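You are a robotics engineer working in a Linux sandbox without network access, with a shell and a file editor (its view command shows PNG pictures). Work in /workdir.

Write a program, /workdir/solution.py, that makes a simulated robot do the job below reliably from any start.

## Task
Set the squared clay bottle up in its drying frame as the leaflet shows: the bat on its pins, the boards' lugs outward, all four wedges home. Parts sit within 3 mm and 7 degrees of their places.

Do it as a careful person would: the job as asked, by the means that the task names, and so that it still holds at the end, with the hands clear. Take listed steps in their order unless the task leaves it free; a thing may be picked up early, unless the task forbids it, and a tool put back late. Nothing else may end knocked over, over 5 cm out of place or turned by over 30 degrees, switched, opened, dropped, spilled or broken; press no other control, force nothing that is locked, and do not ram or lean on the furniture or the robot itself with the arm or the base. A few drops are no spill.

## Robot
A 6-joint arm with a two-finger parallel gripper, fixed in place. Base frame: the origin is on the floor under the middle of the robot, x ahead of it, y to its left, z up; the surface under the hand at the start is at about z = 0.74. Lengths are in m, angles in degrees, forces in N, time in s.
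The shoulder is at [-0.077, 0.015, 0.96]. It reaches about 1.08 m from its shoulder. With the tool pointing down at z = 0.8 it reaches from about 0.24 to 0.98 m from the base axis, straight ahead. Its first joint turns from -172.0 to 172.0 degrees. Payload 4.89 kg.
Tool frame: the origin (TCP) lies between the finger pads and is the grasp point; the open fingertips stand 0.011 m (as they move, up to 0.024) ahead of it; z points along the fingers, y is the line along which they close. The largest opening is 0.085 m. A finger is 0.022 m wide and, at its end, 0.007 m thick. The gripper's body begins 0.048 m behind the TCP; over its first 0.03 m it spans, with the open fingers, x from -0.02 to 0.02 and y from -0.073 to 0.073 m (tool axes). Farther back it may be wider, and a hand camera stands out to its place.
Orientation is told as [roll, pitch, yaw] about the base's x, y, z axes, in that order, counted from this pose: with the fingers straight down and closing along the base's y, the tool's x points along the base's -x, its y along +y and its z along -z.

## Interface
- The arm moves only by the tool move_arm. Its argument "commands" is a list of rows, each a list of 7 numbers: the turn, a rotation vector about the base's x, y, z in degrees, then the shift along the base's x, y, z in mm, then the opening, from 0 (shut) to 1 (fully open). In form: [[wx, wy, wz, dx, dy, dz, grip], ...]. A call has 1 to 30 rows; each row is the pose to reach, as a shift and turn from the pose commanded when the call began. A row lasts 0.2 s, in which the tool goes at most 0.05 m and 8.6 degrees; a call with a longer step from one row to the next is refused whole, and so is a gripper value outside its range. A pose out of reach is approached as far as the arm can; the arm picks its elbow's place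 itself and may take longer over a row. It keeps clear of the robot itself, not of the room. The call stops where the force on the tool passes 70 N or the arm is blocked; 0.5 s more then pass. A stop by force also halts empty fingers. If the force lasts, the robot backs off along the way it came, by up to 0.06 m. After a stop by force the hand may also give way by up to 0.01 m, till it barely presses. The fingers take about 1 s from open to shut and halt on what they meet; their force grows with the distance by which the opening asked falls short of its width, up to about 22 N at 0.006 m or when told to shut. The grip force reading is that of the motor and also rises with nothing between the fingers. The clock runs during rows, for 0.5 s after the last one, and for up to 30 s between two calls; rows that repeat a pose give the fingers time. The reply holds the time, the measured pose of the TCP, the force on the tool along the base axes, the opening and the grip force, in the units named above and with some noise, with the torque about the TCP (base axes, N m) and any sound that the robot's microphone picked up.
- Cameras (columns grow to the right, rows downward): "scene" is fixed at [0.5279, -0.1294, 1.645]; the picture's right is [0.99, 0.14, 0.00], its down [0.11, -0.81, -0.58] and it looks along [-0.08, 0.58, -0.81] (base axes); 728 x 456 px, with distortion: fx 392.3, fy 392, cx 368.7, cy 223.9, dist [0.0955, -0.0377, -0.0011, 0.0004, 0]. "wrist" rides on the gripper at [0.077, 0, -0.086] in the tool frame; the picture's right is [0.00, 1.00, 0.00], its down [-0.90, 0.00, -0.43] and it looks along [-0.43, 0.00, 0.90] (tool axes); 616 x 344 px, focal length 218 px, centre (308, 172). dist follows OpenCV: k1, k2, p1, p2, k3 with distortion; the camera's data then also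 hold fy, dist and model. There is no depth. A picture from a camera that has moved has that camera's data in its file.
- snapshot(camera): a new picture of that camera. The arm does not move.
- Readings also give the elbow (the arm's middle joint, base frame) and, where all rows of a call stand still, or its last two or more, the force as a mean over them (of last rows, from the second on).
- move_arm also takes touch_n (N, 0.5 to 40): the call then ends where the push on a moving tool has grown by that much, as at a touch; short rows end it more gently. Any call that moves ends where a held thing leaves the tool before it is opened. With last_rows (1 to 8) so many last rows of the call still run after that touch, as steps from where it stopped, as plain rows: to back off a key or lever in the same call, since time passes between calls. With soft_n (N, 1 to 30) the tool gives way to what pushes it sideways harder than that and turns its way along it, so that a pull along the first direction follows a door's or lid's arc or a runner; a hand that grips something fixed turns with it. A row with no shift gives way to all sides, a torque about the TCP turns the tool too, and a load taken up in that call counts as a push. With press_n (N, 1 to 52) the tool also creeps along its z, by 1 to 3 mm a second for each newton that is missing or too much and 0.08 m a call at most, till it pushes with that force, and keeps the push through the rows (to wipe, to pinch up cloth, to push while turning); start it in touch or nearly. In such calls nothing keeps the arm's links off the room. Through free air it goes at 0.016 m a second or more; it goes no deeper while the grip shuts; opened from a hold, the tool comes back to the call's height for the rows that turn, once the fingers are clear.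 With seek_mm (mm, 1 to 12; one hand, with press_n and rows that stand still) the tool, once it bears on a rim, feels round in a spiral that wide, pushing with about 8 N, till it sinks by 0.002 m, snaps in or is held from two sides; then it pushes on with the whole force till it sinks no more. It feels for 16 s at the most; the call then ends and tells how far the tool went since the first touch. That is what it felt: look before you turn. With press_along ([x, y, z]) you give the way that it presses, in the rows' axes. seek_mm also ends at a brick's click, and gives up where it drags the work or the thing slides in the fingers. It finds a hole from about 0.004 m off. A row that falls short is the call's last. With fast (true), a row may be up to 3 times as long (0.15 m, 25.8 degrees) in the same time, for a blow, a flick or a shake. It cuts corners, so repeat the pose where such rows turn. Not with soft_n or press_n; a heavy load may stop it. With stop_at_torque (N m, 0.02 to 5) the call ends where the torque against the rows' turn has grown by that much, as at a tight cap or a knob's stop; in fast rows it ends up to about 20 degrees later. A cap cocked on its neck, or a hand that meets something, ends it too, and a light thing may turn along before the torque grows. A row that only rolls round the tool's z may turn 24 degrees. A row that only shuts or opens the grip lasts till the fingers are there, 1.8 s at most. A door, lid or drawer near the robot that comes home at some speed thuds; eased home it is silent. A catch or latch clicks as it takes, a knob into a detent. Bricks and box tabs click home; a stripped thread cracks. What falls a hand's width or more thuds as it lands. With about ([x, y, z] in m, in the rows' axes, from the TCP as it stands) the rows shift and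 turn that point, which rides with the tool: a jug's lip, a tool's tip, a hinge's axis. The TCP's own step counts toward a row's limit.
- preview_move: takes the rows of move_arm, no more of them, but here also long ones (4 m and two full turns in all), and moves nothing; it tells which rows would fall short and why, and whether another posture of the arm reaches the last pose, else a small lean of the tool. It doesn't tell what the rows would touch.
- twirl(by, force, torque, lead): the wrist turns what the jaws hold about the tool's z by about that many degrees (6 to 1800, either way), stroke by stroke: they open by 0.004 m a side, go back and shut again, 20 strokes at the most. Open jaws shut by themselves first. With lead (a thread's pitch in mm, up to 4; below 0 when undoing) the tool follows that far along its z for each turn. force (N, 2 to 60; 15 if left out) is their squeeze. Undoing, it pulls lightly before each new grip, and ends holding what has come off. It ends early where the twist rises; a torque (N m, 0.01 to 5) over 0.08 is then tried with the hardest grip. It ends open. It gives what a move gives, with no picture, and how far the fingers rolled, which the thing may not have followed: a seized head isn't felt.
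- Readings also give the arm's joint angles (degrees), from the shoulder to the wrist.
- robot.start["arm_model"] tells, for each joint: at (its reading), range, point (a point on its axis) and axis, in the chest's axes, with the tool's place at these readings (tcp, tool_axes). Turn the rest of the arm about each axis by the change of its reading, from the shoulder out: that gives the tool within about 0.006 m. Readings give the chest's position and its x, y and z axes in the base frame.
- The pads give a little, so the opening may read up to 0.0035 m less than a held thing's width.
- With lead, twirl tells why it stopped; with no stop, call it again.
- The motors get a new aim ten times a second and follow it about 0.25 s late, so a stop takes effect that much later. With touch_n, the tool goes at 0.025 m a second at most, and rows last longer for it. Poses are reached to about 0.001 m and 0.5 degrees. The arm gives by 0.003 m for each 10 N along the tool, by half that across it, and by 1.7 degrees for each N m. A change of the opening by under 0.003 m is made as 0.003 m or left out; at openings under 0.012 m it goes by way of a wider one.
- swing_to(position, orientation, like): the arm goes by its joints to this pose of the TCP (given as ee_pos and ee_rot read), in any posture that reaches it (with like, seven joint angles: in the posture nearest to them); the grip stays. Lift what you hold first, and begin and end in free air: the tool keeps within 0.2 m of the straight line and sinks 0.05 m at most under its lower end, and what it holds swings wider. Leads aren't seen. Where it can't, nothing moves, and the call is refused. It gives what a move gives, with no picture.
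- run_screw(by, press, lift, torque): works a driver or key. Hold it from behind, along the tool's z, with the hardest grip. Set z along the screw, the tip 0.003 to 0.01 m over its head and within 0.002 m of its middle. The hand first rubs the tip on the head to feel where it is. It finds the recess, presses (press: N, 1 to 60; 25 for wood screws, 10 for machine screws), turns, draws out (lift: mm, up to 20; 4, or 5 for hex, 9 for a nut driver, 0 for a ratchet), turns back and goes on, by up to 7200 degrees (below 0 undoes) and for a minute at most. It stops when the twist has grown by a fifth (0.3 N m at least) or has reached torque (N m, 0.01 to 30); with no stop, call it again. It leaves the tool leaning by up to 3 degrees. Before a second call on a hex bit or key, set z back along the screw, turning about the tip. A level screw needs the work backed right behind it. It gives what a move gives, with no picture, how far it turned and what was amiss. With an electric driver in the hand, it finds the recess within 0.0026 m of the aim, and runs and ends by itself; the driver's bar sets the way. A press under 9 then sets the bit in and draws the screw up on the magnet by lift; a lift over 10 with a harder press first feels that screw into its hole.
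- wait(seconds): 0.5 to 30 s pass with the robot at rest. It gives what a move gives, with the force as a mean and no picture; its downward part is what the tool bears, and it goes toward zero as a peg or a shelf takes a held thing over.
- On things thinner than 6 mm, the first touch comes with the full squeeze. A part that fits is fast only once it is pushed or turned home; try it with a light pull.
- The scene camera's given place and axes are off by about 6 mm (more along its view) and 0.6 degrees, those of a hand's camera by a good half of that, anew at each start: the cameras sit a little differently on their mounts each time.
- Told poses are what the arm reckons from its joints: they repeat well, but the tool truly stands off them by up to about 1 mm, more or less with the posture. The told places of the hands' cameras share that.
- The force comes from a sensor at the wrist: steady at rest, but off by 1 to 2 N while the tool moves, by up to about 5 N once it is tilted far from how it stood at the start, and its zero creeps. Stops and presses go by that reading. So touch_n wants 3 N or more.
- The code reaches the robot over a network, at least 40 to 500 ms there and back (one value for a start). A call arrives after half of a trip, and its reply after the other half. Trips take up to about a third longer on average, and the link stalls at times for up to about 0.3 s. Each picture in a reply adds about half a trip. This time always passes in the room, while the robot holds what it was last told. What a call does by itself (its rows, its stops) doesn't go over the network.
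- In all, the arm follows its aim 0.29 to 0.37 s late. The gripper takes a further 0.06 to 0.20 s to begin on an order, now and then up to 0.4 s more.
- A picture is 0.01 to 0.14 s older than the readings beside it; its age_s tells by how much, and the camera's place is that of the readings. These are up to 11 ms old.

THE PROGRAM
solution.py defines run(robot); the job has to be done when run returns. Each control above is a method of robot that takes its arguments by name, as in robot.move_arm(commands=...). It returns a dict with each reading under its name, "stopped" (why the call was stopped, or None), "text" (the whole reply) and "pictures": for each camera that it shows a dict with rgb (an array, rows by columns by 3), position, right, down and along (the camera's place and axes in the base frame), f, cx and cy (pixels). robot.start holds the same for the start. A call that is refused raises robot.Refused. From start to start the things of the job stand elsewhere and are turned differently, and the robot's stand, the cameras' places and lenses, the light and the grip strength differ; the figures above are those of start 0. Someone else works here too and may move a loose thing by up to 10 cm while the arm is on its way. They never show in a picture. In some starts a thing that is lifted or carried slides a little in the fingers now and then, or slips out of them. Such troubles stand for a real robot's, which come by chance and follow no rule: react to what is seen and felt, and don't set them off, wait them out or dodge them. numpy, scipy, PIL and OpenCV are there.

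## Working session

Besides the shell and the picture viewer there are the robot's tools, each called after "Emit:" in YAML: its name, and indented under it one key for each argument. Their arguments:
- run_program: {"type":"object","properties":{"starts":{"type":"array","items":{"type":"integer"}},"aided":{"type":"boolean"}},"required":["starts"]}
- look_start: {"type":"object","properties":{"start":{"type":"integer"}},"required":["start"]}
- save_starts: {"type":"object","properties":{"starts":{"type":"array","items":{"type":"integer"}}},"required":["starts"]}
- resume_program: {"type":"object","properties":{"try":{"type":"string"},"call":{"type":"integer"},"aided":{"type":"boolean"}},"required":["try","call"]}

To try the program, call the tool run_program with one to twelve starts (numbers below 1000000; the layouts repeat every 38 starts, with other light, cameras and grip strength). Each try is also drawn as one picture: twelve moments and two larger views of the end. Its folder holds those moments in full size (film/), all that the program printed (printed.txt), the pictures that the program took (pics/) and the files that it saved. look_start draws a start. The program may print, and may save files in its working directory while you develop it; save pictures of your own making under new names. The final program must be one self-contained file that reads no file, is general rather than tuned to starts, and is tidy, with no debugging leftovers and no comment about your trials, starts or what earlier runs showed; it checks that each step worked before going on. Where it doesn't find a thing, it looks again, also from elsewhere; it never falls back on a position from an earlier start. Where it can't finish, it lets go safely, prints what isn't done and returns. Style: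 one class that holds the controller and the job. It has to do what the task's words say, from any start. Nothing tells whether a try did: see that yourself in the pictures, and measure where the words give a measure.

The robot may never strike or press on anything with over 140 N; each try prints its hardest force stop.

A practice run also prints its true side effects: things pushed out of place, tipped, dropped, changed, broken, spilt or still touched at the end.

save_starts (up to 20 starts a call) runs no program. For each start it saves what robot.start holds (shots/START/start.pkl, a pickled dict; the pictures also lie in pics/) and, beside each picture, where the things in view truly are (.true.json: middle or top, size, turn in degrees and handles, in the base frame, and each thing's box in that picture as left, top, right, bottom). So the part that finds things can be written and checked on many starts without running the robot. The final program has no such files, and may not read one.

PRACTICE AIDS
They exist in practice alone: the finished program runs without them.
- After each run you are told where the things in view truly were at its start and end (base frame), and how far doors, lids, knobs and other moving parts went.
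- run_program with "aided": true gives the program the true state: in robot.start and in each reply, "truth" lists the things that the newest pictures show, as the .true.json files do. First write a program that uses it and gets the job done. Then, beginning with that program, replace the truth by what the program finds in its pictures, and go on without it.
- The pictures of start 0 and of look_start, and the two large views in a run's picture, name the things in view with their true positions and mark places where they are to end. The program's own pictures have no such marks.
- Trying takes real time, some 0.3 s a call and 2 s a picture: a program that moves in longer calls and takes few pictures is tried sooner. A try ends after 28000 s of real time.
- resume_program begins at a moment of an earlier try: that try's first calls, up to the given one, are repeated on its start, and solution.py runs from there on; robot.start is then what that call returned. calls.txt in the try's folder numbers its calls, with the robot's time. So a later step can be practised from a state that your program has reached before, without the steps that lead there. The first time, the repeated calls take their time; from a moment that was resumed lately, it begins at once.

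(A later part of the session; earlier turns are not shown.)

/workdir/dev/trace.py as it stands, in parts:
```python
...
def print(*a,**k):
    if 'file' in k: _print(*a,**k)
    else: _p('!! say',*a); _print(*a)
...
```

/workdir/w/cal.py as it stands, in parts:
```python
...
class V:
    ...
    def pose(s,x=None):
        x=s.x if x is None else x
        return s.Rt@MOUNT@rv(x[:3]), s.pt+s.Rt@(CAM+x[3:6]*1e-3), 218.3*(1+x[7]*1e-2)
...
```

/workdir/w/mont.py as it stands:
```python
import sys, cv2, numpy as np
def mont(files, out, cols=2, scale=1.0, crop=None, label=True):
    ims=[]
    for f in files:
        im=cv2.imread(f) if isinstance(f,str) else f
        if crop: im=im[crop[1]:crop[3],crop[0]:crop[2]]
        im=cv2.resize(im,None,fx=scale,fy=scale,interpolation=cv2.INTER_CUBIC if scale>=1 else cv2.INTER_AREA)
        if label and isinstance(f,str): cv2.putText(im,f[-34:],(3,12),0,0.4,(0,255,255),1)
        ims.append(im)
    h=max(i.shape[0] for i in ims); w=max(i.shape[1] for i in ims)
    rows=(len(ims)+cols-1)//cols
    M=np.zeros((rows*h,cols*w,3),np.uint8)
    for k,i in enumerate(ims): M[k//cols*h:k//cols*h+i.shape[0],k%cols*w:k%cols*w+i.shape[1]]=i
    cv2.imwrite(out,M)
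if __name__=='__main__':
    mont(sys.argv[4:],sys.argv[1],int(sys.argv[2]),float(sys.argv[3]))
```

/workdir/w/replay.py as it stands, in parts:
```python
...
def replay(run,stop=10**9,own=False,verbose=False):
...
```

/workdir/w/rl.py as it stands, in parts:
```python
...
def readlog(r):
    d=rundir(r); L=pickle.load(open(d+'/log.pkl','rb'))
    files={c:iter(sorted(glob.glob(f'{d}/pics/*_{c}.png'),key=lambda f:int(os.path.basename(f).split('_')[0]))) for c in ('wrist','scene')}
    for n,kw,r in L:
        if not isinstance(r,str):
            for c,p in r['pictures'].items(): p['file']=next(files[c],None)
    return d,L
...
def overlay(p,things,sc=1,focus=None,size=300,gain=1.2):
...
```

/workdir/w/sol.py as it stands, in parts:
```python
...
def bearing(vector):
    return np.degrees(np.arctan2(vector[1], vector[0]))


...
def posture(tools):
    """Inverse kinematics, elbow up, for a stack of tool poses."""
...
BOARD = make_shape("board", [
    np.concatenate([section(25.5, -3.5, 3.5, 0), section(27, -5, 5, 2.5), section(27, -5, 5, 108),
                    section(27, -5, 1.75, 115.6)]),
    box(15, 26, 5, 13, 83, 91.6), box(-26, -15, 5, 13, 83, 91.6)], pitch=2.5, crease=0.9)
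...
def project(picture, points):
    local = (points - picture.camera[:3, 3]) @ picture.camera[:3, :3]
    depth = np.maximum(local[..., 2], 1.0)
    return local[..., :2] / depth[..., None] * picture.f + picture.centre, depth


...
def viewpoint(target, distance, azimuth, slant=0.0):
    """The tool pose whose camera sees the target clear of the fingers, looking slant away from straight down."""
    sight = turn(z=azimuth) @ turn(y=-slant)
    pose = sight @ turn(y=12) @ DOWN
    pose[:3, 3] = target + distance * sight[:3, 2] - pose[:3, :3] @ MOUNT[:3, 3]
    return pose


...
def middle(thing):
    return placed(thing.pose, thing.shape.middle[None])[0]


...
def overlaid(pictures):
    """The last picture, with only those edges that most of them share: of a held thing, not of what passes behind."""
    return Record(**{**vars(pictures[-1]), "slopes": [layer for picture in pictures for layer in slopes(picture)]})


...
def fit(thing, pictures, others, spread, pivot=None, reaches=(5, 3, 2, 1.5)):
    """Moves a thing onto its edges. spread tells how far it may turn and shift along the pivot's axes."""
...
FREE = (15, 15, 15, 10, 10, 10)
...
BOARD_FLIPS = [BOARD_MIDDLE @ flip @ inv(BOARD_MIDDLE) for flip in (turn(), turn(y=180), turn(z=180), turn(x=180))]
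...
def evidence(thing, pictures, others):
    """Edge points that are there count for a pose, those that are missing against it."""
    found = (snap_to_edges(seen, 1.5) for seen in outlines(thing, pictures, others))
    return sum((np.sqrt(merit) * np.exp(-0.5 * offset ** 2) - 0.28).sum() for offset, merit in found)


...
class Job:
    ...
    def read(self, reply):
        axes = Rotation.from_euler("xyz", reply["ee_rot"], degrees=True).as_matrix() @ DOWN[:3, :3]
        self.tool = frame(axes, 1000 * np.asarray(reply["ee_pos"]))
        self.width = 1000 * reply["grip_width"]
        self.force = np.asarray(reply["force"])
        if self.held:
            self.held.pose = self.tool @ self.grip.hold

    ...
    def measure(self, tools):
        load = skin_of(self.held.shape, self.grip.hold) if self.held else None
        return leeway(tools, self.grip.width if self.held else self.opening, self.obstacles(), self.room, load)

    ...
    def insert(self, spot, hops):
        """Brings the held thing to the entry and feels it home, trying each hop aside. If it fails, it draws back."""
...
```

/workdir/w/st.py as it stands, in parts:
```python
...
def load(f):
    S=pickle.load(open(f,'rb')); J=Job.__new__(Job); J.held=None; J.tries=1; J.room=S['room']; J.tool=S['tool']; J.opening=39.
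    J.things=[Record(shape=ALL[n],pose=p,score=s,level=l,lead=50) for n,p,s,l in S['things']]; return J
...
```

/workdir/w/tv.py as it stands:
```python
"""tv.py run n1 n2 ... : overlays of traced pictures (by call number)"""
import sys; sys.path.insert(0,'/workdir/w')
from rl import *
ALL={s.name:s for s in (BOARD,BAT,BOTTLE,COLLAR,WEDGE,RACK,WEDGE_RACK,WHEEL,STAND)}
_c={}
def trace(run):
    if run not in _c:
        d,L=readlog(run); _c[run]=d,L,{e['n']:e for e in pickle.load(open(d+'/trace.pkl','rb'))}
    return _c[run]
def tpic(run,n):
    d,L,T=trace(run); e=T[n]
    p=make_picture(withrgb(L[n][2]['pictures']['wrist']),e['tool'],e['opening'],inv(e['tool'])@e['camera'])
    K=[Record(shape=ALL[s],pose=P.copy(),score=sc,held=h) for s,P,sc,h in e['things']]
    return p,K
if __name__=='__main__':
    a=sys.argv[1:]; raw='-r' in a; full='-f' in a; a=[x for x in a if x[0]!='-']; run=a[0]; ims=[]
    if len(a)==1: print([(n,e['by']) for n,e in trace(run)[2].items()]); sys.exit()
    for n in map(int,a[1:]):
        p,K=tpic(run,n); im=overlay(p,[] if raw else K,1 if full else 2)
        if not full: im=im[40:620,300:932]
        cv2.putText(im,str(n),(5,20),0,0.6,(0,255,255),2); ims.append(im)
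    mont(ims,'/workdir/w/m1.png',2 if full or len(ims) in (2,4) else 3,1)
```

```bash
cd /workdir; cut -c1-230 runs/025_start32/trace.txt; echo; echo ======; tail -70 runs/025_start35/trace.txt | cut -c1-200
```

```text
[27 t55] found wheel[482, 410, 770] 0.57 L0 t0, bat[401, 607, 784] 0.71 L0 t0, bottle[537, 200, 815] 0.52 L0 t0, collar[637, 331, 748] 0.63 L0 t0, board rack[732, 116, 753] 0.82 L0 t0, board[766, 12, 746] 0.75 L125 t84, board[832,
[27 t55] ===== bat
[32 t90] refit True bat[401, 607, 783] 0.69 L0 t0 moved (-0.0 -0.1 -0.2 | -0.0 -0.0 -0.0)
[32 t90] take bat cost 1.3 to wheel grasp (0.0 0.0 13.4 | 127.3 127.3 0.0) out 1
[35 t96]   there 0.77 n535 of 0.69 
[37 t102]   there 0.75 n439 of 0.69 
[46 t115]   hold same 0.74 slid 0.75 (-0.0 0.1 0.1 | -0.2 -0.0 0.0) chg (-0.1 0.3 0.1 | -0.2 -0.0 0.1) w56.4 
[48 t119]   kept 0.97 of 411 
[50 t125]   insert wheel 1 True short -0.1 
[56 t137] confirm bat 0.2d/0.0 s0.69  
[56 t137] ===== board 1
[62 t153] refit True board[902, 289, 747] 0.74 L165 t84 moved (0.3 -0.0 0.0 | -0.0 0.1 -0.0)
[62 t153] take board cost 4.9 to board rack grasp (0.0 -12.6 97.4 | -94.2 94.2 49.0) out 1
[66 t163]   there 0.84 n156 of 0.74 
[68 t169]   there 0.88 n152 of 0.74 
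[78 t187]   hold same 0.65 slid 0.69 (-0.0 -0.2 -0.2 | -0.1 0.1 0.3) chg (0.7 -0.3 -0.4 | -0.1 -0.4 -0.7) w54.1 
[80 t191]   kept 0.80 of 116 
[82 t198]   insert board rack 1 True short 0.9 
[84 t201] ===== board 1
[90 t214] refit True board[791, 172, 806] 0.61 L67 t0 moved (0.3 -0.5 -0.1 | -0.0 -0.0 0.6)
[90 t214] take board cost 1.3 to bat grasp (0.0 4.0 113.9 | 127.3 127.3 0.0) out 1
[94 t224]   there 0.50 n171 of 0.61 
[96 t230]   there 0.56 n164 of 0.61 
[105 t245]   hold same 0.57 slid 0.58 (-0.1 0.1 0.4 | -0.1 0.1 -0.0) chg (0.5 -0.1 0.2 | 0.0 -0.2 0.1) w54.1 
[107 t249]   kept 0.79 of 147 
[109 t256]   insert bat 1 True short 0.6 
[116 t271] confirm bat 0.1d/0.2 s0.69  
[116 t271] confirm board 1 0.0d/0.3 s0.64  
[116 t271] ===== board 2
[122 t286] refit True board[755, 410, 753] 0.64 L0 t86~ moved (-0.3 -0.4 0.3 | 0.1 0.3 0.2)
[122 t286] take board cost 5.5 to board rack grasp (0.0 -12.7 80.4 | -87.3 -87.3 -55.6) out 1
[125 t292]   there 0.75 n162 of 0.64 
[127 t298]   there 0.57 n140 of 0.64 
[137 t317]   hold same 0.51 slid 0.61 (-0.0 0.4 0.8 | 0.4 0.1 0.3) chg (0.3 0.8 1.0 | 0.6 -0.1 -0.1) w54.1 slid
[139 t320]   kept 0.91 of 102 
[141 t327]   feel () left 6.0 
[142 t329]   feel (14.0, 1.2) left 7.1 !!
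[142 t329]   insert board rack 1 True short 2.2 
[144 t333] ===== board 2
[150 t346] refit True board[795, 175, 806] 0.34 L15 t180 moved (1.2 4.9 115.8 | 17.8 -179.1 -0.0)
[150 t346] take board cost 13.1 to !! table grasp (0.0 -12.3 43.2 | -39.0 -39.0 -83.7) out 1
[153 t355]   there 0.47 n120 of 0.34 
[155 t361]   there 0.45 n67 of 0.34 
[165 t379]   hold same 0.38 slid 0.49 (-1.6 3.9 -3.3 | 2.8 1.0 4.7) chg (-0.5 0.0 0.0 | -0.0 0.6 -0.4) w54.7 
[166 t382]   feel () left 5.6 
[167 t382]   kept 0.67 of 42 
[168 t385]   feel (6.0,) left 4.3 
[169 t386]   feel () left 14.8 !!
[169 t386]   insert floor 1 True short 10.7 
[171 t389] ===== board 2
[176 t402] refit False board[490, 73, 746] 0.34 L15 t84 moved (0.0 0.0 0.0 | -0.0 -0.0 -0.0)
[176 t402] !! lose board[490, 73, 746] 0.34 L15 t84
[176 t402] !! lose board rack[731, 116, 753] 0.82 L0 t0
[176 t402] !! say Trying again: a board rack is not where it was.
[176 t402] !! search [731. 116. 770.]
[183 t420] found board rack[813, 87, 700] 0.40 L0 t33~, board[536, 305, 840] 0.46 L3 t124~ | missing []
[187 t446] refit False board[536, 305, 840] 0.46 L3 t124~ moved (-0.0 0.0 -0.0 | 0.0 0.0 -0.0)
[196 t467] found board[524, 60, 746] 0.53 L21 t84 | missing []
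[196 t467] ===== board 2
[202 t514] refit True board[766, 12, 747] 0.72 L152 t84 moved (-0.0 -0.1 -0.0 | -0.0 -0.0 0.0)
[202 t514] take board cost 9.4 to board rack grasp (0.0 -14.4 116.3 | -107.3 -107.3 -33.8) out 1
[206 t523]   there 0.66 n154 of 0.72 
[208 t528]   there 0.64 n103 of 0.72 
[218 t548]   anchor 0.02 n27 0.0d/0.0 !!
[218 t548]   hold same 0.08 slid 0.40 (-0.5 3.3 -8.4 | 4.1 0.1 2.1) chg (-0.2 3.3 -8.4 | 4.1 0.0 0.8) w54.1 !! SLID
[219 t552]   feel () left 19.3 !!
[220 t552]   kept 0.98 of 61 
[220 t552]   anchor 0.01 n27 0.0d/0.0 !!
[222 t562]   insert board rack 1 True short -3.5 
[224 t566] ===== board 2
[230 t582] refit False board[791, 48, 735] 0.72 L152 t33 moved (0.0 0.0 0.0 | -0.0 -0.0 -0.0)
[230 t582] !! lose board[791, 48, 735] 0.72 L152 t33
[230 t582] !! lose board[832, 106, 747] 0.71 L72 t84
[230 t582] !! lose board rack[813, 87, 700] 0.40 L0 t33~
[230 t582] !! say Trying again: a board rack is not where it was.
[230 t582] !! search [813.  87. 770.]
[237 t599] found board[812, 56, 757] 0.65 L39 t96~, board[847, 134, 746] 0.68 L35 t84 | missing [('board rack', 1)]
[243 t632] refit True board[812, 56, 757] 0.73 L68 t96~ moved (0.1 -0.5 -0.1 | 0.1 0.1 0.2)
[252 t649] found board rack[611, 353, 698] 0.46 L0 t22~ | missing []
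[252 t649] ===== board 2
[257 t678] refit False board[524, 60, 746] 0.53 L21 t84 moved (0.0 -0.0 0.0 | 0.0 -0.0 0.0)
[257 t678] !! lose board[524, 60, 746] 0.53 L21 t84
[257 t678] !! say Trying again: a board is not where it was.
[257 t678] !! search [524.  60. 770.]
[264 t696] found  | missing [('board', 1)]
[273 t740] found board[468, 382, 828] 0.45 L6 t90~ | missing []
[278 t783] refit False board[468, 382, 828] 0.45 L6 t90~ moved (0.0 0.0 -0.0 | -0.0 0.0 0.0)
[303 t838] found board[726, 617, 723] 0.39 L6 t89~ | missing []
[308 t880] refit False board[726, 617, 723] 0.39 L6 t89~ moved (0.0 0.0 0.0 | -0.0 -0.0 -0.0)
[334 t939] found board[524, 845, 767] 0.45 L6 t88~ | missing []
[339 t980] refit False board[524, 845, 767] 0.45 L6 t88~ moved (0.0 0.0 -0.0 | -0.0 -0.0 -0.0)
[339 t980] !! say Giving up: I can't find every board. Not done: board 2, bottle, board 3, board 4, collar, wedge 1, wedge 2, wedge 3, wedge 4.
[340 t983] end; real 865 s, cpu 323 s, pictures 126, MB 312

======
[209 t435] refit True board[770, 392, 746] 0.77 L128 t84 moved (0.0 -0.0 -0.1 | -0.0 0.0 -0.0)
[209 t435] take board cost 6.3 to board rack grasp (0.0 -12.7 94.4 | -87.3 -87.3 -55.6) out 1
[212 t441]   there 0.87 n162 of 0.77 
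[214 t446]   there 0.87 n134 of 0.77 
[225 t468]   hold same 0.78 slid 0.79 (-0.0 0.0 0.1 | 0.1 -0.0 -0.0) chg (0.2 0.1 -0.0 | 0.1 -0.1 0.2) w53.9 
[227 t471]   kept 0.92 of 110 
[229 t478]   insert board rack 1 True short 0.8 
[231 t481] ===== board 3
[237 t494] refit True board[674, 241, 806] 0.62 L83 t0 moved (0.7 -0.0 0.2 | 0.0 -0.0 -0.3)
[237 t494] take board cost 4.2 to bat grasp (0.0 14.1 112.9 | 117.6 117.6 -18.6) out 1
[241 t505]   there 0.55 n180 of 0.62 
[243 t510]   there 0.60 n180 of 0.62 
[253 t527]   hold same 0.77 slid 0.77 (0.0 0.2 0.2 | -0.0 -0.1 0.0) chg (-0.5 0.5 -0.0 | 0.2 0.2 -0.2) w53.9 
[255 t530]   kept 0.92 of 185 
[257 t536]   insert bat 1 True short 0.9 
[263 t546] confirm bat 0.1d/0.1 s0.68  
[263 t546] confirm board 3 0.1d/0.5 s0.53  
[263 t546] ===== board 4
[263 t546] refit False board[375, 178, 746] 0.70 L177 t84 moved (0.0 -0.0 0.0 | -0.0 0.0 -0.0)
[263 t546] !! lose board[375, 178, 746] 0.70 L177 t84
[263 t546] !! say Trying again: a board is not where it was.
[263 t546] !! search [375. 178. 770.]
[266 t554] found board[375, 178, 746] 0.65 L22 t84 | missing []
[266 t554] ===== board 4
[266 t554] refit False board[375, 178, 746] 0.65 L22 t84 moved (0.0 0.0 0.0 | 0.0 -0.0 -0.0)
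[266 t554] !! lose board[375, 178, 746] 0.65 L22 t84
[266 t554] !! say Trying again: a board is not where it was.
[266 t554] !! search [375. 178. 770.]
[268 t564] found board[375, 178, 746] 0.65 L20 t84 | missing []
[268 t564] ===== board 4
[268 t564] refit False board[375, 178, 746] 0.65 L20 t84 moved (0.0 0.0 -0.0 | 0.0 0.0 0.0)
[268 t564] !! lose board[375, 178, 746] 0.65 L20 t84
[268 t564] !! say Trying again: a board is not where it was.
[268 t564] !! search [375. 178. 770.]
[270 t574] found board[375, 178, 746] 0.65 L25 t84 | missing []
[270 t574] ===== board 4
[270 t574] refit False board[375, 178, 746] 0.65 L25 t84 moved (-0.0 0.0 0.0 | -0.0 0.0 -0.0)
[270 t574] !! lose board[375, 178, 746] 0.65 L25 t84
[270 t574] !! say Trying again: a board is not where it was.
[270 t574] !! search [375. 178. 770.]
[272 t585] found board[375, 178, 746] 0.64 L23 t84 | missing []
[272 t585] ===== board 4
[272 t585] refit False board[375, 178, 746] 0.64 L23 t84 moved (0.0 0.0 -0.0 | 0.0 0.0 0.0)
[272 t585] !! lose board[375, 178, 746] 0.64 L23 t84
[272 t585] !! say Trying again: a board is not where it was.
[272 t585] !! search [375. 178. 770.]
[274 t595] found board[375, 178, 746] 0.64 L22 t84 | missing []
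[274 t595] ===== board 4
[274 t595] refit False board[375, 178, 746] 0.64 L22 t84 moved (-0.0 0.0 0.0 | 0.0 0.0 0.0)
[274 t595] !! lose board[375, 178, 746] 0.64 L22 t84
[274 t595] !! say Trying again: a board is not where it was.
[274 t595] !! search [375. 178. 770.]
[276 t605] found board[375, 177, 746] 0.64 L21 t84 | missing []
[276 t605] ===== board 4
[276 t605] refit False board[375, 177, 746] 0.64 L21 t84 moved (0.0 0.0 0.0 | -0.0 -0.0 0.0)
[276 t605] !! lose board[375, 177, 746] 0.64 L21 t84
[276 t605] !! say Trying again: a board is not where it was.
[276 t605] !! search [375. 177. 770.]
[278 t615] found board[375, 178, 746] 0.65 L25 t84 | missing []
[278 t615] ===== board 4
[278 t615] refit False board[375, 178, 746] 0.65 L25 t84 moved (0.0 0.0 -0.0 | 0.0 0.0 -0.0)
[278 t615] !! lose board[375, 178, 746] 0.65 L25 t84
[278 t615] !! say Trying again: a board is not where it was.
[278 t615] !! search [375. 178. 770.]
[280 t625] found board[375, 178, 746] 0.65 L25 t84 | missing []
[280 t625] ===== board 4
[280 t625] refit False board[375, 178, 746] 0.65 L25 t84 moved (0.0 0.0 0.0 | -0.0 -0.0 0.0)
[280 t625] !! lose board[375, 178, 746] 0.65 L25 t84
[280 t625] !! say Giving up: a board is not where it was. Not done: board 4, collar, wedge 1, wedge 2, wedge 3, wedge 4.
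[281 t636] end; real 513 s, cpu 110 s, pictures 95, MB 401
```

View /workdir/runs/025_start32/film.png

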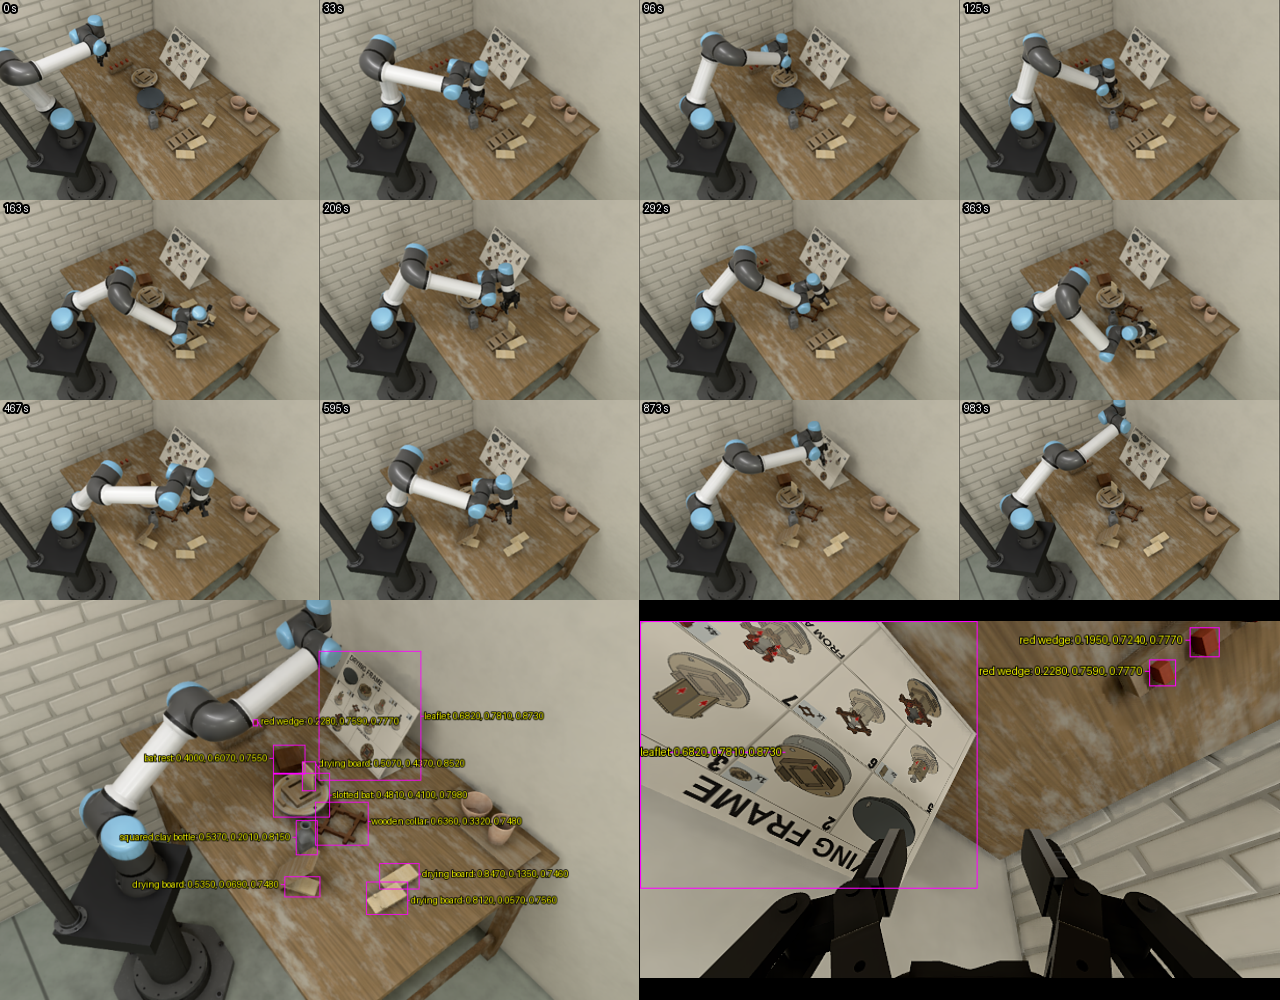

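```bash
cd /workdir; python - <<'E'
import pickle
P=pickle.load(open('runs/025_start32/trace.pkl','rb'))
print([(p['n'],p['by']) for p in P if 115<p['n']<180])
E
python w/tv.py 025_start32 120 122 127 137 139 147 150 155 165 -f | tail -3
```

```text
[(116, 'notice_moves'), (119, 'refit'), (122, 'refit'), (125, 'has_moved'), (127, 'has_moved'), (133, 'check_anchor'), (135, 'check_anchor'), (137, 'check_anchor'), (139, 'edges_kept'), (147, 'refit'), (150, 'refit'), (153, 'has_moved'), (155, 'has_moved'), (161, 'check_anchor'), (163, 'check_anchor'), (165, 'check_anchor'), (167, 'edges_kept'), (174, 'refit'), (176, 'refit'), (179, 'add_missing')]Traceback (most recent call last):
  File "/workdir/w/tv.py", line 19, in <module>
    p,K=tpic(run,n); im=overlay(p,[] if raw else K,1 if full else 2)
        ~~~~^^^^^^^
  File "/workdir/w/tv.py", line 11, in tpic
    d,L,T=trace(run); e=T[n]
                        ~^^^
KeyError: 120
```

```bash
cd /workdir; cat w/tv.py; python w/tv.py 025_start32 119 122 127 137 139 147 150 155 165 -f | tail -3
```

```text
"""tv.py run n1 n2 ... : overlays of traced pictures (by call number)"""
import sys; sys.path.insert(0,'/workdir/w')
from rl import *
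ALL={s.name:s for s in (BOARD,BAT,BOTTLE,COLLAR,WEDGE,RACK,WEDGE_RACK,WHEEL,STAND)}
_c={}
def trace(run):
    if run not in _c:
        d,L=readlog(run); _c[run]=d,L,{e['n']:e for e in pickle.load(open(d+'/trace.pkl','rb'))}
    return _c[run]
def tpic(run,n):
    d,L,T=trace(run); e=T[n]
    p=make_picture(withrgb(L[n][2]['pictures']['wrist']),e['tool'],e['opening'],inv(e['tool'])@e['camera'])
    K=[Record(shape=ALL[s],pose=P.copy(),score=sc,held=h) for s,P,sc,h in e['things']]
    return p,K
if __name__=='__main__':
    a=sys.argv[1:]; raw='-r' in a; full='-f' in a; a=[x for x in a if x[0]!='-']; run=a[0]; ims=[]
    if len(a)==1: print([(n,e['by']) for n,e in trace(run)[2].items()]); sys.exit()
    for n in map(int,a[1:]):
        p,K=tpic(run,n); im=overlay(p,[] if raw else K,1 if full else 2)
        if not full: im=im[40:620,300:932]
        cv2.putText(im,str(n),(5,20),0,0.6,(0,255,255),2); ims.append(im)
    mont(ims,'/workdir/w/m1.png',2 if full or len(ims) in (2,4) else 3,1)
```

View /workdir/w/m1.png

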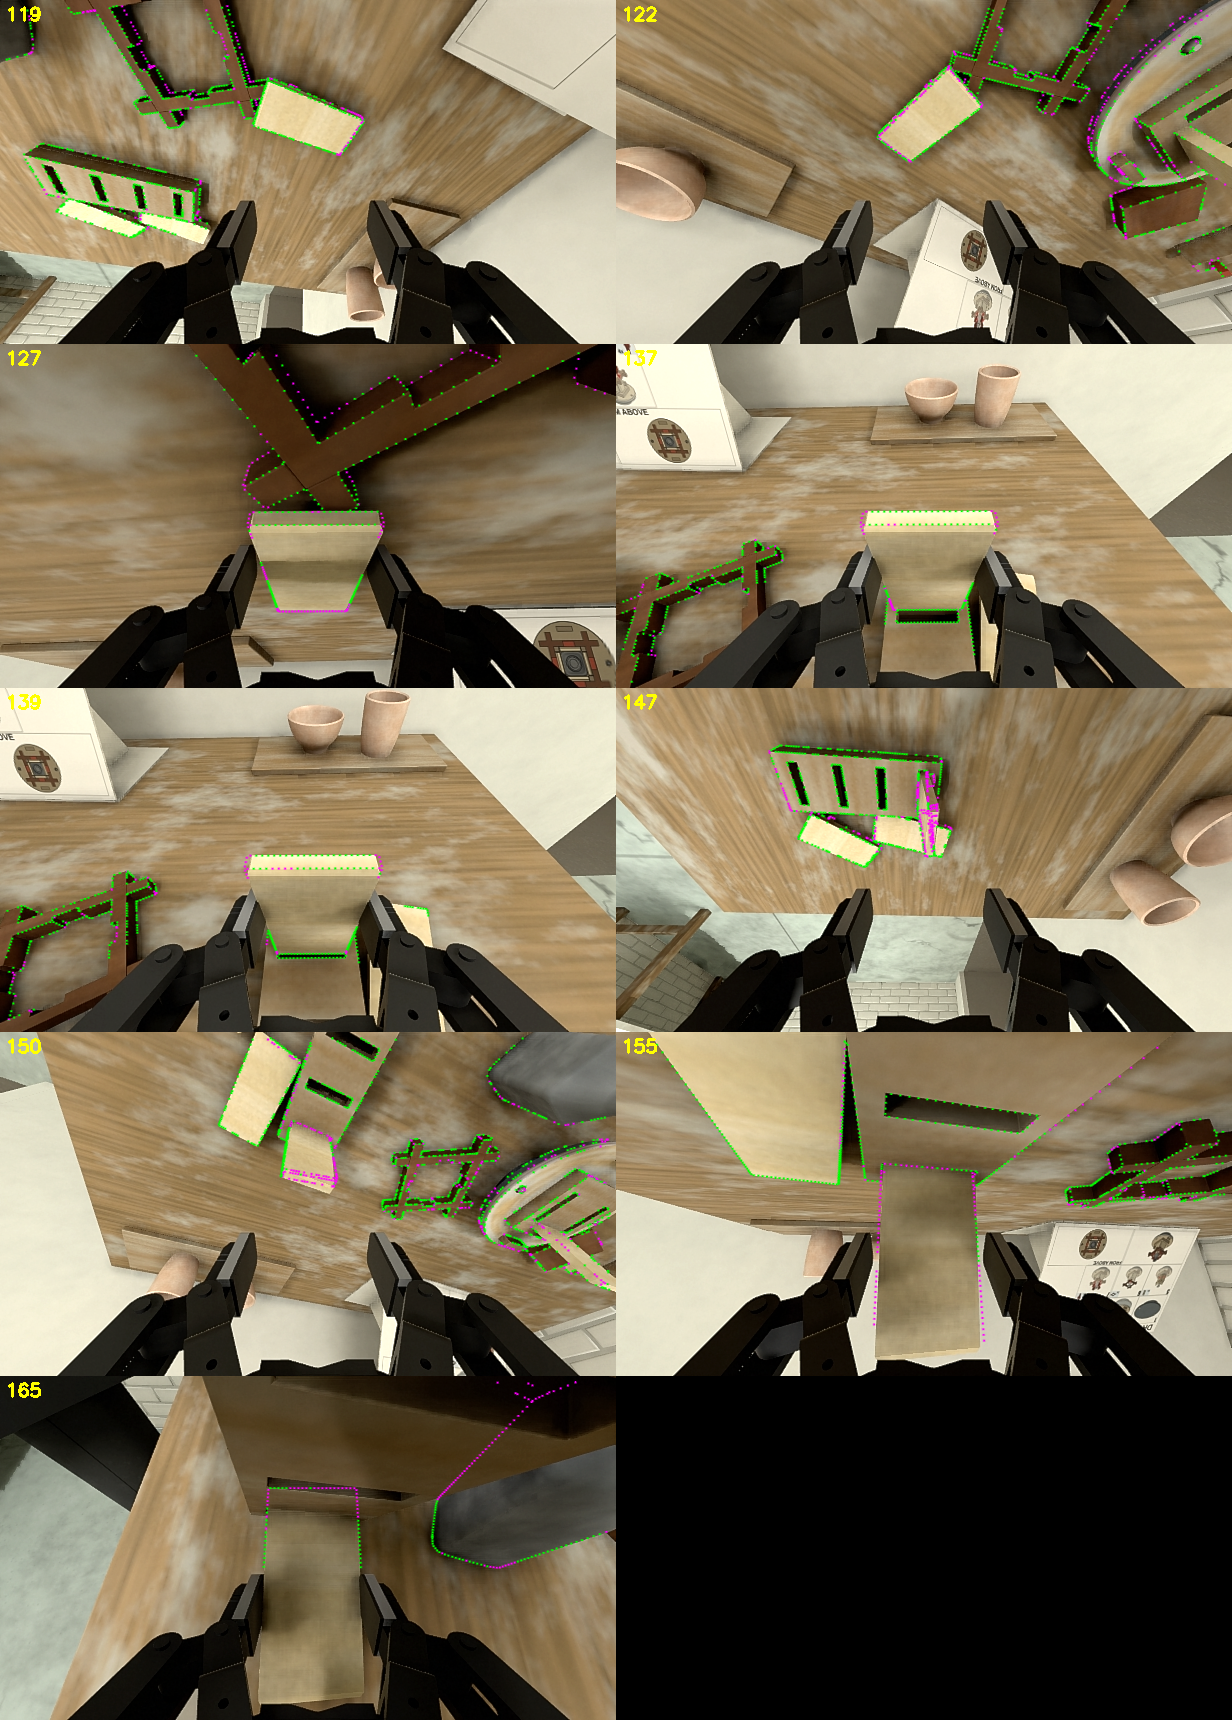

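```bash
cd /workdir; cat w/replay.py; cat dev/log.py; python - <<'E'
import sys; sys.path.insert(0,'w')
from rl import *
d,L=readlog('025_start32')
for n in list(range(94,101))+list(range(153,162)):
    name,a,r=L[n][:3]
    print(n,name,len(a.get('commands',[])),np.round(r.get('ee_pos',0),3),r.get('force'),r.get('torque'),r.get('grip_width'), [k for k in r if 'mean' in k])
print(L[157][2]['text'])
E
```

```text
"""replay.py run [stop] [-own] : runs the current (or the run's own) program on the logged replies; leaves Job in J"""
import sys,os,pickle,resource; sys.path.insert(0,'/workdir/w')
from rl import readlog,withrgb,rundir
class Stop(BaseException): pass
class Replay:
    class Refused(Exception): pass
    def __init__(s,run,stop=10**9,verbose=False):
        s.d,s.L=readlog(run); s.i=0; s.stop=min(stop,len(s.L)-1); s.start=s._r(0); s.v=verbose; s.rss=0
    def _r(s,i):
        r=s.L[i][2]; return {**r,'pictures':{c:withrgb(p) for c,p in r['pictures'].items() if p.get('file')}}
    def __getattr__(s,name):
        def call(**kw):
            s.i+=1
            m=resource.getrusage(resource.RUSAGE_SELF).ru_maxrss//1024
            if s.v and m>s.rss+20: print('call',s.i,'rss',m); s.rss=m
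            if s.i>s.stop or s.L[s.i][0]!=name: print('stop at',s.i,name); raise Stop
            return s._r(s.i)
        return call
def replay(run,stop=10**9,own=False,verbose=False):
    g={'__name__':'solution'}; os.makedirs('/tmp/rp',exist_ok=True); os.chdir('/tmp/rp')
    f=rundir(run)+'/solution.py' if own else '/workdir/solution.py'
    exec(compile(open(f).read(),f,'exec'),g)
    init=g['Job'].__init__
    def keep(self,robot): g['J']=self; init(self,robot)
    g['Job'].__init__=keep
    try: g['run'](Replay(run,stop,verbose))
    except Stop: pass
    os.chdir('/workdir'); return g
if __name__=='__main__':
    a=[x for x in sys.argv[1:] if x[0]!='-']; replay(a[0],int(a[1]) if a[1:] else 10**9,'-own' in sys.argv,True)
import pickle as _pickle, time as _time
cv2.setNumThreads(1)
np.set_printoptions(precision=2, suppress=True, linewidth=170)
class _Logged:
    def __init__(s, robot):
        s.r=robot; s.Refused=robot.Refused; s.start=robot.start; s.n=0; s.L=[]; s.extra=[]
        s._put('start',{},robot.start)
    def _put(s,name,kw,r):
        s.last=r
        s.L.append((name,kw,r if isinstance(r,str) else {**r,'pictures':{c:{k:v for k,v in p.items() if k!='rgb'} for c,p in r.get('pictures',{}).items()}}))
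    def save(s):
        if type(s.r).__name__=='Replay': return
        with open('log.pkl','wb') as f: _pickle.dump(s.L,f)
    def __getattr__(s,name):
        def call(**kw):
            s.n+=1
            try: r=getattr(s.r,name)(**kw)
            except s.Refused as e: s._put(name,kw,str(e)); raise
            s._put(name,kw,r); return r
        return call
94 snapshot 0 0 None None None []
95 move_arm 22 [0.79 0.17 0.86] [-0.3, -0.1, -0.1] [-0.01, -0.02, 0.01] 0.0639 []
96 snapshot 0 0 None None None []
97 move_arm 3 [0.79 0.17 0.86] [0.0, -0.1, 0.4] [-0.01, 0.0, 0.01] 0.0541 ['mean force']
98 move_arm 3 [0.79 0.17 0.91] [-0.1, 0.1, -0.8] [-0.04, -0.01, -0.03] 0.0541 []
99 move_arm 19 [0.52 0.45 0.95] [-0.2, -0.1, -0.3] [-0.01, -0.03, -0.02] 0.0541 []
100 move_arm 6 [0.52 0.44 0.95] [0.3, 0.0, -0.7] [-0.03, 0.06, -0.02] 0.0541 []
153 snapshot 0 0 None None None []
154 move_arm 22 [0.79 0.16 0.82] [-1.0, -0.7, -0.8] [0.13, -0.18, -0.07] 0.0639 []
155 snapshot 0 0 None None None []
156 move_arm 3 [0.79 0.16 0.82] [-1.5, -1.4, 0.2] [0.05, -0.16, 0.0] 0.0547 ['mean force']
157 move_arm 3 [0.79 0.16 0.87] [-0.9, -0.5, -4.2] [0.27, -0.31, -0.09] 0.0547 []
158 move_arm 20 [0.53 0.07 0.87] [-2.5, -0.8, -2.3] [-0.05, -0.38, -0.23] 0.0547 []
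159 move_arm 7 [0.5  0.06 0.79] [-3.4, -0.6, -2.0] [-0.13, -0.4, -0.25] 0.0547 []
160 move_arm 4 [0.49 0.05 0.79] [-3.3, -0.6, -2.3] [-0.12, -0.35, -0.31] 0.0547 []
161 snapshot 0 0 None None None []
t: 365.2
ee_pos: [0.7853, 0.1633, 0.8658]
ee_rot: [-0.3, -49.9, 55.5]
force: [-0.9, -0.5, -4.2]
torque: [0.27, -0.31, -0.09]
grip_width: 0.0547
grip_force: 35.9
joint angles: [-11.5, 39.7, 0.0, 102.0, 167.0, 45.4, -56.3]
elbow: [0.328, -0.0469, 1.2869]
joints allow a turn about the tool's z of: [230.0, -120.0]
chest position: [-0.0001, 0.0, 0.9599]
chest axes: [[1.0, 0.0, 0.0], [0.0, 1.0, 0.0], [0.0, 0.0, 1.0]]
```

```bash
cd /workdir; cat > w/t_weight.py <<'E'
import sys,re; sys.path.insert(0,'/workdir/w')
from rl import *
S={}
for f in sorted(glob.glob('/workdir/runs/02[0-9]*/trace.txt')):
    run=f.split('/')[-2]
    try: d,L=readlog(run)
    except Exception: continue
    T=open(f).read().splitlines()
    for i,l in enumerate(T):
        if '] take ' in l and i+2<len(T) and 'there' in T[i+2] and 'MOVED' not in T[i+2]:
            n=int(T[i+2].split()[0][1:]); name=l.split()[3]
            if n+2>=len(L) or L[n+2][0]!='move_arm' or L[n-1][0]!='move_arm': continue
            a,b=L[n-1][2],L[n+2][2]
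            if b['ee_pos'][2]-a['ee_pos'][2]<0.03: continue
            S.setdefault(name,[]).append((b['force'][2]-a['force'][2],norm(np.subtract(b['torque'],a['torque'])),run,n))
for k,v in S.items():
    w=np.array([x[0] for x in v]); t=np.array([x[1] for x in v])
    print(k,len(v),np.percentile(w,[0,2,16,50,84,98,100]).round(1),np.percentile(t,[50,84,98,100]).round(2),[(x[2],x[3],round(x[0],1)) for x in sorted(v)[:3]])
E
python w/t_weight.py
cat > /tmp/v35.py <<'E'
import sys; sys.path.insert(0,'/workdir/w')
from replay import *
g=replay('025_start35',263); J=g['J']; globals().update({k:v for k,v in g.items() if not k.startswith('__') and k not in('run','print')})
target=np.array([375.,178,746]); distance=200+BOARD.radius
print([(t.shape.name,middle(t).round()) for t in J.things])
for heading in (-55,55):
    views = [viewpoint(target, distance + back, bearing(target) + heading * share + aside, 28 + steeper) for back, steeper, share, aside in product((0, 60, 130), (0, -12, 12), (1, 0.6, 0.25), (0, 15))]
    f=J.measure(views); print(f.gap.round(),f.slack.round()); print(posture(views).joints[[0,5,11]].round())
E
python /tmp/v35.py 2>&1 | tail -30
```

```text
bottle 37 [-4.3 -4.3 -3.6 -3.2 -2.7 -1.6 -0.3] [0.07 0.1  0.18 0.19] [('025_start31', 183, -4.3), ('024_start25', 186, -4.3), ('020_start8', 160, -3.9)]
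bat 33 [-5.5 -5.3 -4.3 -3.7 -3.1 -2.9 -2.8] [0.06 0.1  0.17 0.22] [('021_start21', 63, -5.5), ('020_start12', 59, -5.2), ('020_start5', 67, -5.1)]
board 242 [-3.4 -1.9 -1.4 -1.  -0.6 -0.3  0.6] [0.07 0.11 0.17 0.21] [('025_start32', 155, -3.4), ('025_start31', 68, -2.0), ('021_start21', 93, -2.0)]
collar 28 [-1.7 -1.7 -1.6 -1.3 -0.8 -0.6 -0.6] [0.09 0.11 0.15 0.16] [('025_start34', 354, -1.7), ('025_start31', 333, -1.7), ('023_start15', 551, -1.6)]
wedge 114 [-1.7 -1.5 -1.1 -0.7 -0.4 -0.   0.4] [0.06 0.1  0.15 0.26] [('024_start27', 465, -1.7), ('024_start25', 457, -1.6), ('023_start13', 490, -1.5)]
Trying again: a board is not where it was.
stop at 264 move_arm
[('wheel', array([411., 481., 769.])), ('bat', array([411., 481., 798.])), ('bottle', array([410., 481., 886.])), ('collar', array([604., 503., 748.])), ('board rack', array([689., 257., 753.])), ('board', array([437., 508., 851.])), ('board', array([384., 507., 851.])), ('board', array([384., 454., 851.])), ('wedge', array([199., 872., 776.])), ('wedge', array([146., 792., 776.])), ('wedge', array([173., 832., 776.])), ('wedge', array([120., 752., 776.])), ('wedge rack', array([163., 817., 761.])), ('stand', array([289., 646., 755.]))]
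[-40. -40. -40. -40. -40. -40.  40.  40.  40.  40.  40.  40.  40. -40. -40. -40. -40. -40. -40. -40. -40. -40. -40. -40. -40. -40. -40. -40. -40. -40. -40. -40. -40.
 -40. -40. -40. -40. -40. -40. -40. -40. -40. -40. -40. -40. -40. -40. -40. -40. -40. -40. -40. -40. -40.] [ -2.  -5.  -7. -10. -11. -13.   1.   1.   1.   1.   1.   1.   1.  -6.  -9. -20. -24. -36.  -9. -15. -17. -22. -24. -26.  -5.  -6.  -6.  -7.  -7.  -7.  -7. -17. -23.
 -41. -47. -63. -14. -21. -25. -32. -34. -37. -10. -11. -12. -13. -13. -14. -11. -24. -32. -55. -65. -72.]
[[ 19. -16. 143. 138. 102.  48.]
 [  1. -27. 150. 137.  83. -25.]
 [  7. -13. 137. 128.  89. -19.]]
[-40. -40. -40. -40. -40. -40.  40.  40.  40.  40.  40.  40. -40. -40. -40. -40. -40. -40. -40. -40. -40. -40. -40. -40. -40. -40. -40. -40. -40. -40. -40. -40. -40.
 -40. -40. -40. -40. -40. -40. -40. -40. -40. -40. -40. -40. -40. -40. -40. -40. -40. -40. -40. -40. -40.] [ -7.  -3. -12.  -9. -13. -12.   1.   1.   1.   1.   1.   1. -11.  -2. -26. -16. -37. -29. -14.  -9. -22. -17. -26. -23.  -6.  -5.  -7.  -6.  -7.  -7. -17.  -6. -38.
 -23. -59. -43. -19. -12. -30. -23. -36. -32. -11.  -9. -13. -12. -14. -13. -19.  -7. -43. -26. -67. -49.]
[[ -9. -21. 143. 122.  74. -90.]
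 [ -7. -26. 148. 129.  76. -60.]
 [  7. -13. 137. 126.  87. -47.]]
```

```bash
cd /workdir; grep -H "refit True \(board\|wedge\)" runs/0{18,19,20,21,23,24,25}*/trace.txt | awk '{l=substr($9,2)+0; if (l<25 || $10 ~ /~/) print}' | sed 's/runs.//; s/.trace.txt//; s/refit True//' | cut -c1-120 | grep board; grep -H "refit True wedge" runs/0{19,20,21,23,24,25}*/trace.txt | awk '{l=substr($9,2)+0; print int(l/5)*5}' | sort -n | uniq -c | head -8
cat > /tmp/f32.py <<'E'
import sys; sys.path.insert(0,'/workdir/w')
from tv import *
run='025_start32'
P={n:tpic(run,n) for n in (119,122,125,127,133,135,137)}
K=P[127][1]; b=min((t for t in K if t.shape is BOARD),key=lambda t:norm(middle(t)-[755,410,753])); O=[t for t in K if t is not b]
for ns in ([119,122],[119,122,125],[119,122,125,127],[125],[127]):
    pics=[P[n][0] for n in ns]; out=[]
    for fl in BOARD_FLIPS:
        t=Record(shape=BOARD,pose=b.pose@fl); s=fit(t,pics,O,FREE,reaches=(2.5,1.5)); out.append('%.0f/%.2f'%(evidence(t,pics,O),s))
    print(ns,out)
K=P[137][1]; b=next(t for t in K if t.held); O=[t for t in K if t is not b]; pic=overlaid([P[n][0] for n in (133,135,137)])
for fl in BOARD_FLIPS:
    t=Record(shape=BOARD,pose=b.pose@fl); s=fit(t,[pic],O,(1.5,1.5,1.5,1,1,1),reaches=(2.5,1.5)); print('%.0f/%.2f'%(evidence(t,[pic],O),s))
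E
python /tmp/f32.py
```

```text
019_start11:[262 t530]  board[816, 170, 808] 0.36 L28 t2~ moved (-0.8 0.7 2.4 | -1.2 1.8 0.6)
019_start2:[270 t594]  board[734, 196, 770] 0.76 L49 t78~ moved (0.2 -0.6 -0.1 | -0.5 -0.1 -0.4)
020_start10:[91 t206]  board[466, -169, 757] 0.54 L17 t84~ moved (0.0 -0.2 0.4 | 0.4 0.1 3.8)
020_start12:[84 t210]  board[606, 343, 767] 0.70 L59 t75~ moved (-0.0 0.0 0.5 | -0.1 -0.3 0.4)
020_start3:[209 t445]  board[786, 286, 806] 0.36 L4 t180 moved (-0.8 6.4 116.5 | 1.2 -180.0 -0.0)
021_start19:[241 t596]  board[664, 391, 754] 0.65 L49 t92~ moved (-0.6 -1.3 0.4 | -0.1 0.3 -1.5)
023_start15:[196 t439]  board[712, 352, 805] 0.54 L51 t4~ moved (-0.5 -0.9 0.1 | -3.5 0.0 -0.3)
023_start15:[239 t552]  board[760, 451, 749] 0.71 L59 t84~ moved (-0.1 -0.1 0.1 | -0.0 -0.2 1.3)
023_start15:[376 t875]  board[627, 482, 760] 0.54 L42 t79~ moved (-0.0 -0.6 0.2 | 0.4 0.0 0.3)
023_start15:[388 t902]  board[626, 482, 760] 0.53 L57 t78~ moved (0.1 -0.3 -0.2 | -0.2 -0.1 0.2)
023_start15:[401 t937]  board[627, 482, 760] 0.53 L58 t79~ moved (-0.2 -0.2 -0.1 | 0.0 0.0 -0.1)
023_start15:[431 t1002]  board[657, 367, 773] 0.60 L53 t97~ moved (0.2 -0.1 -0.0 | -0.2 0.1 0.5)
024_start23:[64 t157]  board[604, 267, 770] 0.69 L38 t68~ moved (0.0 -0.3 0.1 | -0.1 0.1 -0.1)
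024_start25:[123 t263]  board[839, 18, 764] 0.63 L50 t85~ moved (0.1 -0.8 0.4 | -0.4 -0.2 -1.5)
024_start26:[337 t761]  board[849, 206, 772] 0.71 L12 t97~ moved (0.4 1.3 0.2 | 0.7 0.0 -0.7)
024_start26:[343 t774]  board[850, 206, 772] 0.70 L10 t97~ moved (-0.3 -0.0 -0.1 | 0.0 0.0 0.2)
024_start26:[435 t982]  board[856, 213, 806] 0.36 L0 t180 moved (0.6 6.1 116.3 | 15.9 -179.3 -0.0)
024_start28:[120 t321]  board[588, 95, 761] 0.68 L0 t91~ moved (-0.4 0.6 -0.1 | 0.3 0.2 -1.8)
024_start28:[147 t388]  board[710, 351, 806] 0.56 L17 t180 moved (-0.9 0.4 116.0 | 0.7 180.0 0.0)
025_start32:[122 t286]  board[755, 410, 753] 0.64 L0 t86~ moved (-0.3 -0.4 0.3 | 0.1 0.3 0.2)
025_start32:[150 t346]  board[795, 175, 806] 0.34 L15 t180 moved (1.2 4.9 115.8 | 17.8 -179.1 -0.0)
025_start32:[243 t632]  board[812, 56, 757] 0.73 L68 t96~ moved (0.1 -0.5 -0.1 | 0.1 0.1 0.2)
      2 0
     26 5
     19 10
     27 15
     14 20
     13 25
     13 30
     14 35
[119, 122] ['220/0.64', '240/0.69', '193/0.53', '179/0.49']
[119, 122, 125] ['313/0.67', '357/0.73', '263/0.53', '270/0.51']
[119, 122, 125, 127] ['369/0.66', '450/0.73', '276/0.48', '316/0.49']
[125] ['96/0.80', '118/0.82', '91/0.64', '95/0.59']
[127] ['70/0.67', '45/0.44', '36/0.40', '22/0.29']
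54/0.61
32/0.36
21/0.32
25/0.32
```

```bash
cd /workdir; cat > w/zoom.py <<'E'
"""zoom.py run:n:x,y,z[:half] ... raw + overlay crops round a point"""
import sys; sys.path.insert(0,'/workdir/w')
from tv import *
ims=[]
for a in sys.argv[1:]:
    run,n,pt,*h=a.split(':'); p,K=tpic(run,int(n)); pt=np.array(eval(pt),float)
    uv,dep=project(p,pt[None]); half=int(float(h[0] if h else 80)*p.f/dep[0]); sc=max(1,int(np.ceil(200/half)))
    for k in ([],K):
        im=overlay(p,k,sc,gain=1.15); c=(uv[0]*sc).astype(int); H=half*sc
        im=cv2.copyMakeBorder(im,H,H,H,H,cv2.BORDER_CONSTANT)[c[1]:c[1]+2*H,c[0]:c[0]+2*H]
        im=cv2.resize(im,(380,380),interpolation=cv2.INTER_AREA); cv2.putText(im,run[-2:]+' '+n,(5,20),0,0.6,(0,255,255),2); ims.append(im)
mont(ims,'/workdir/w/m1.png',4,1)
E
R=025_start32; python w/zoom.py $R:119:755,410,753 $R:122:755,410,753 $R:125:755,410,753 $R:127:755,410,753:70 $R:147:795,175,806 $R:150:795,175,806
```

```text
(no output)
```

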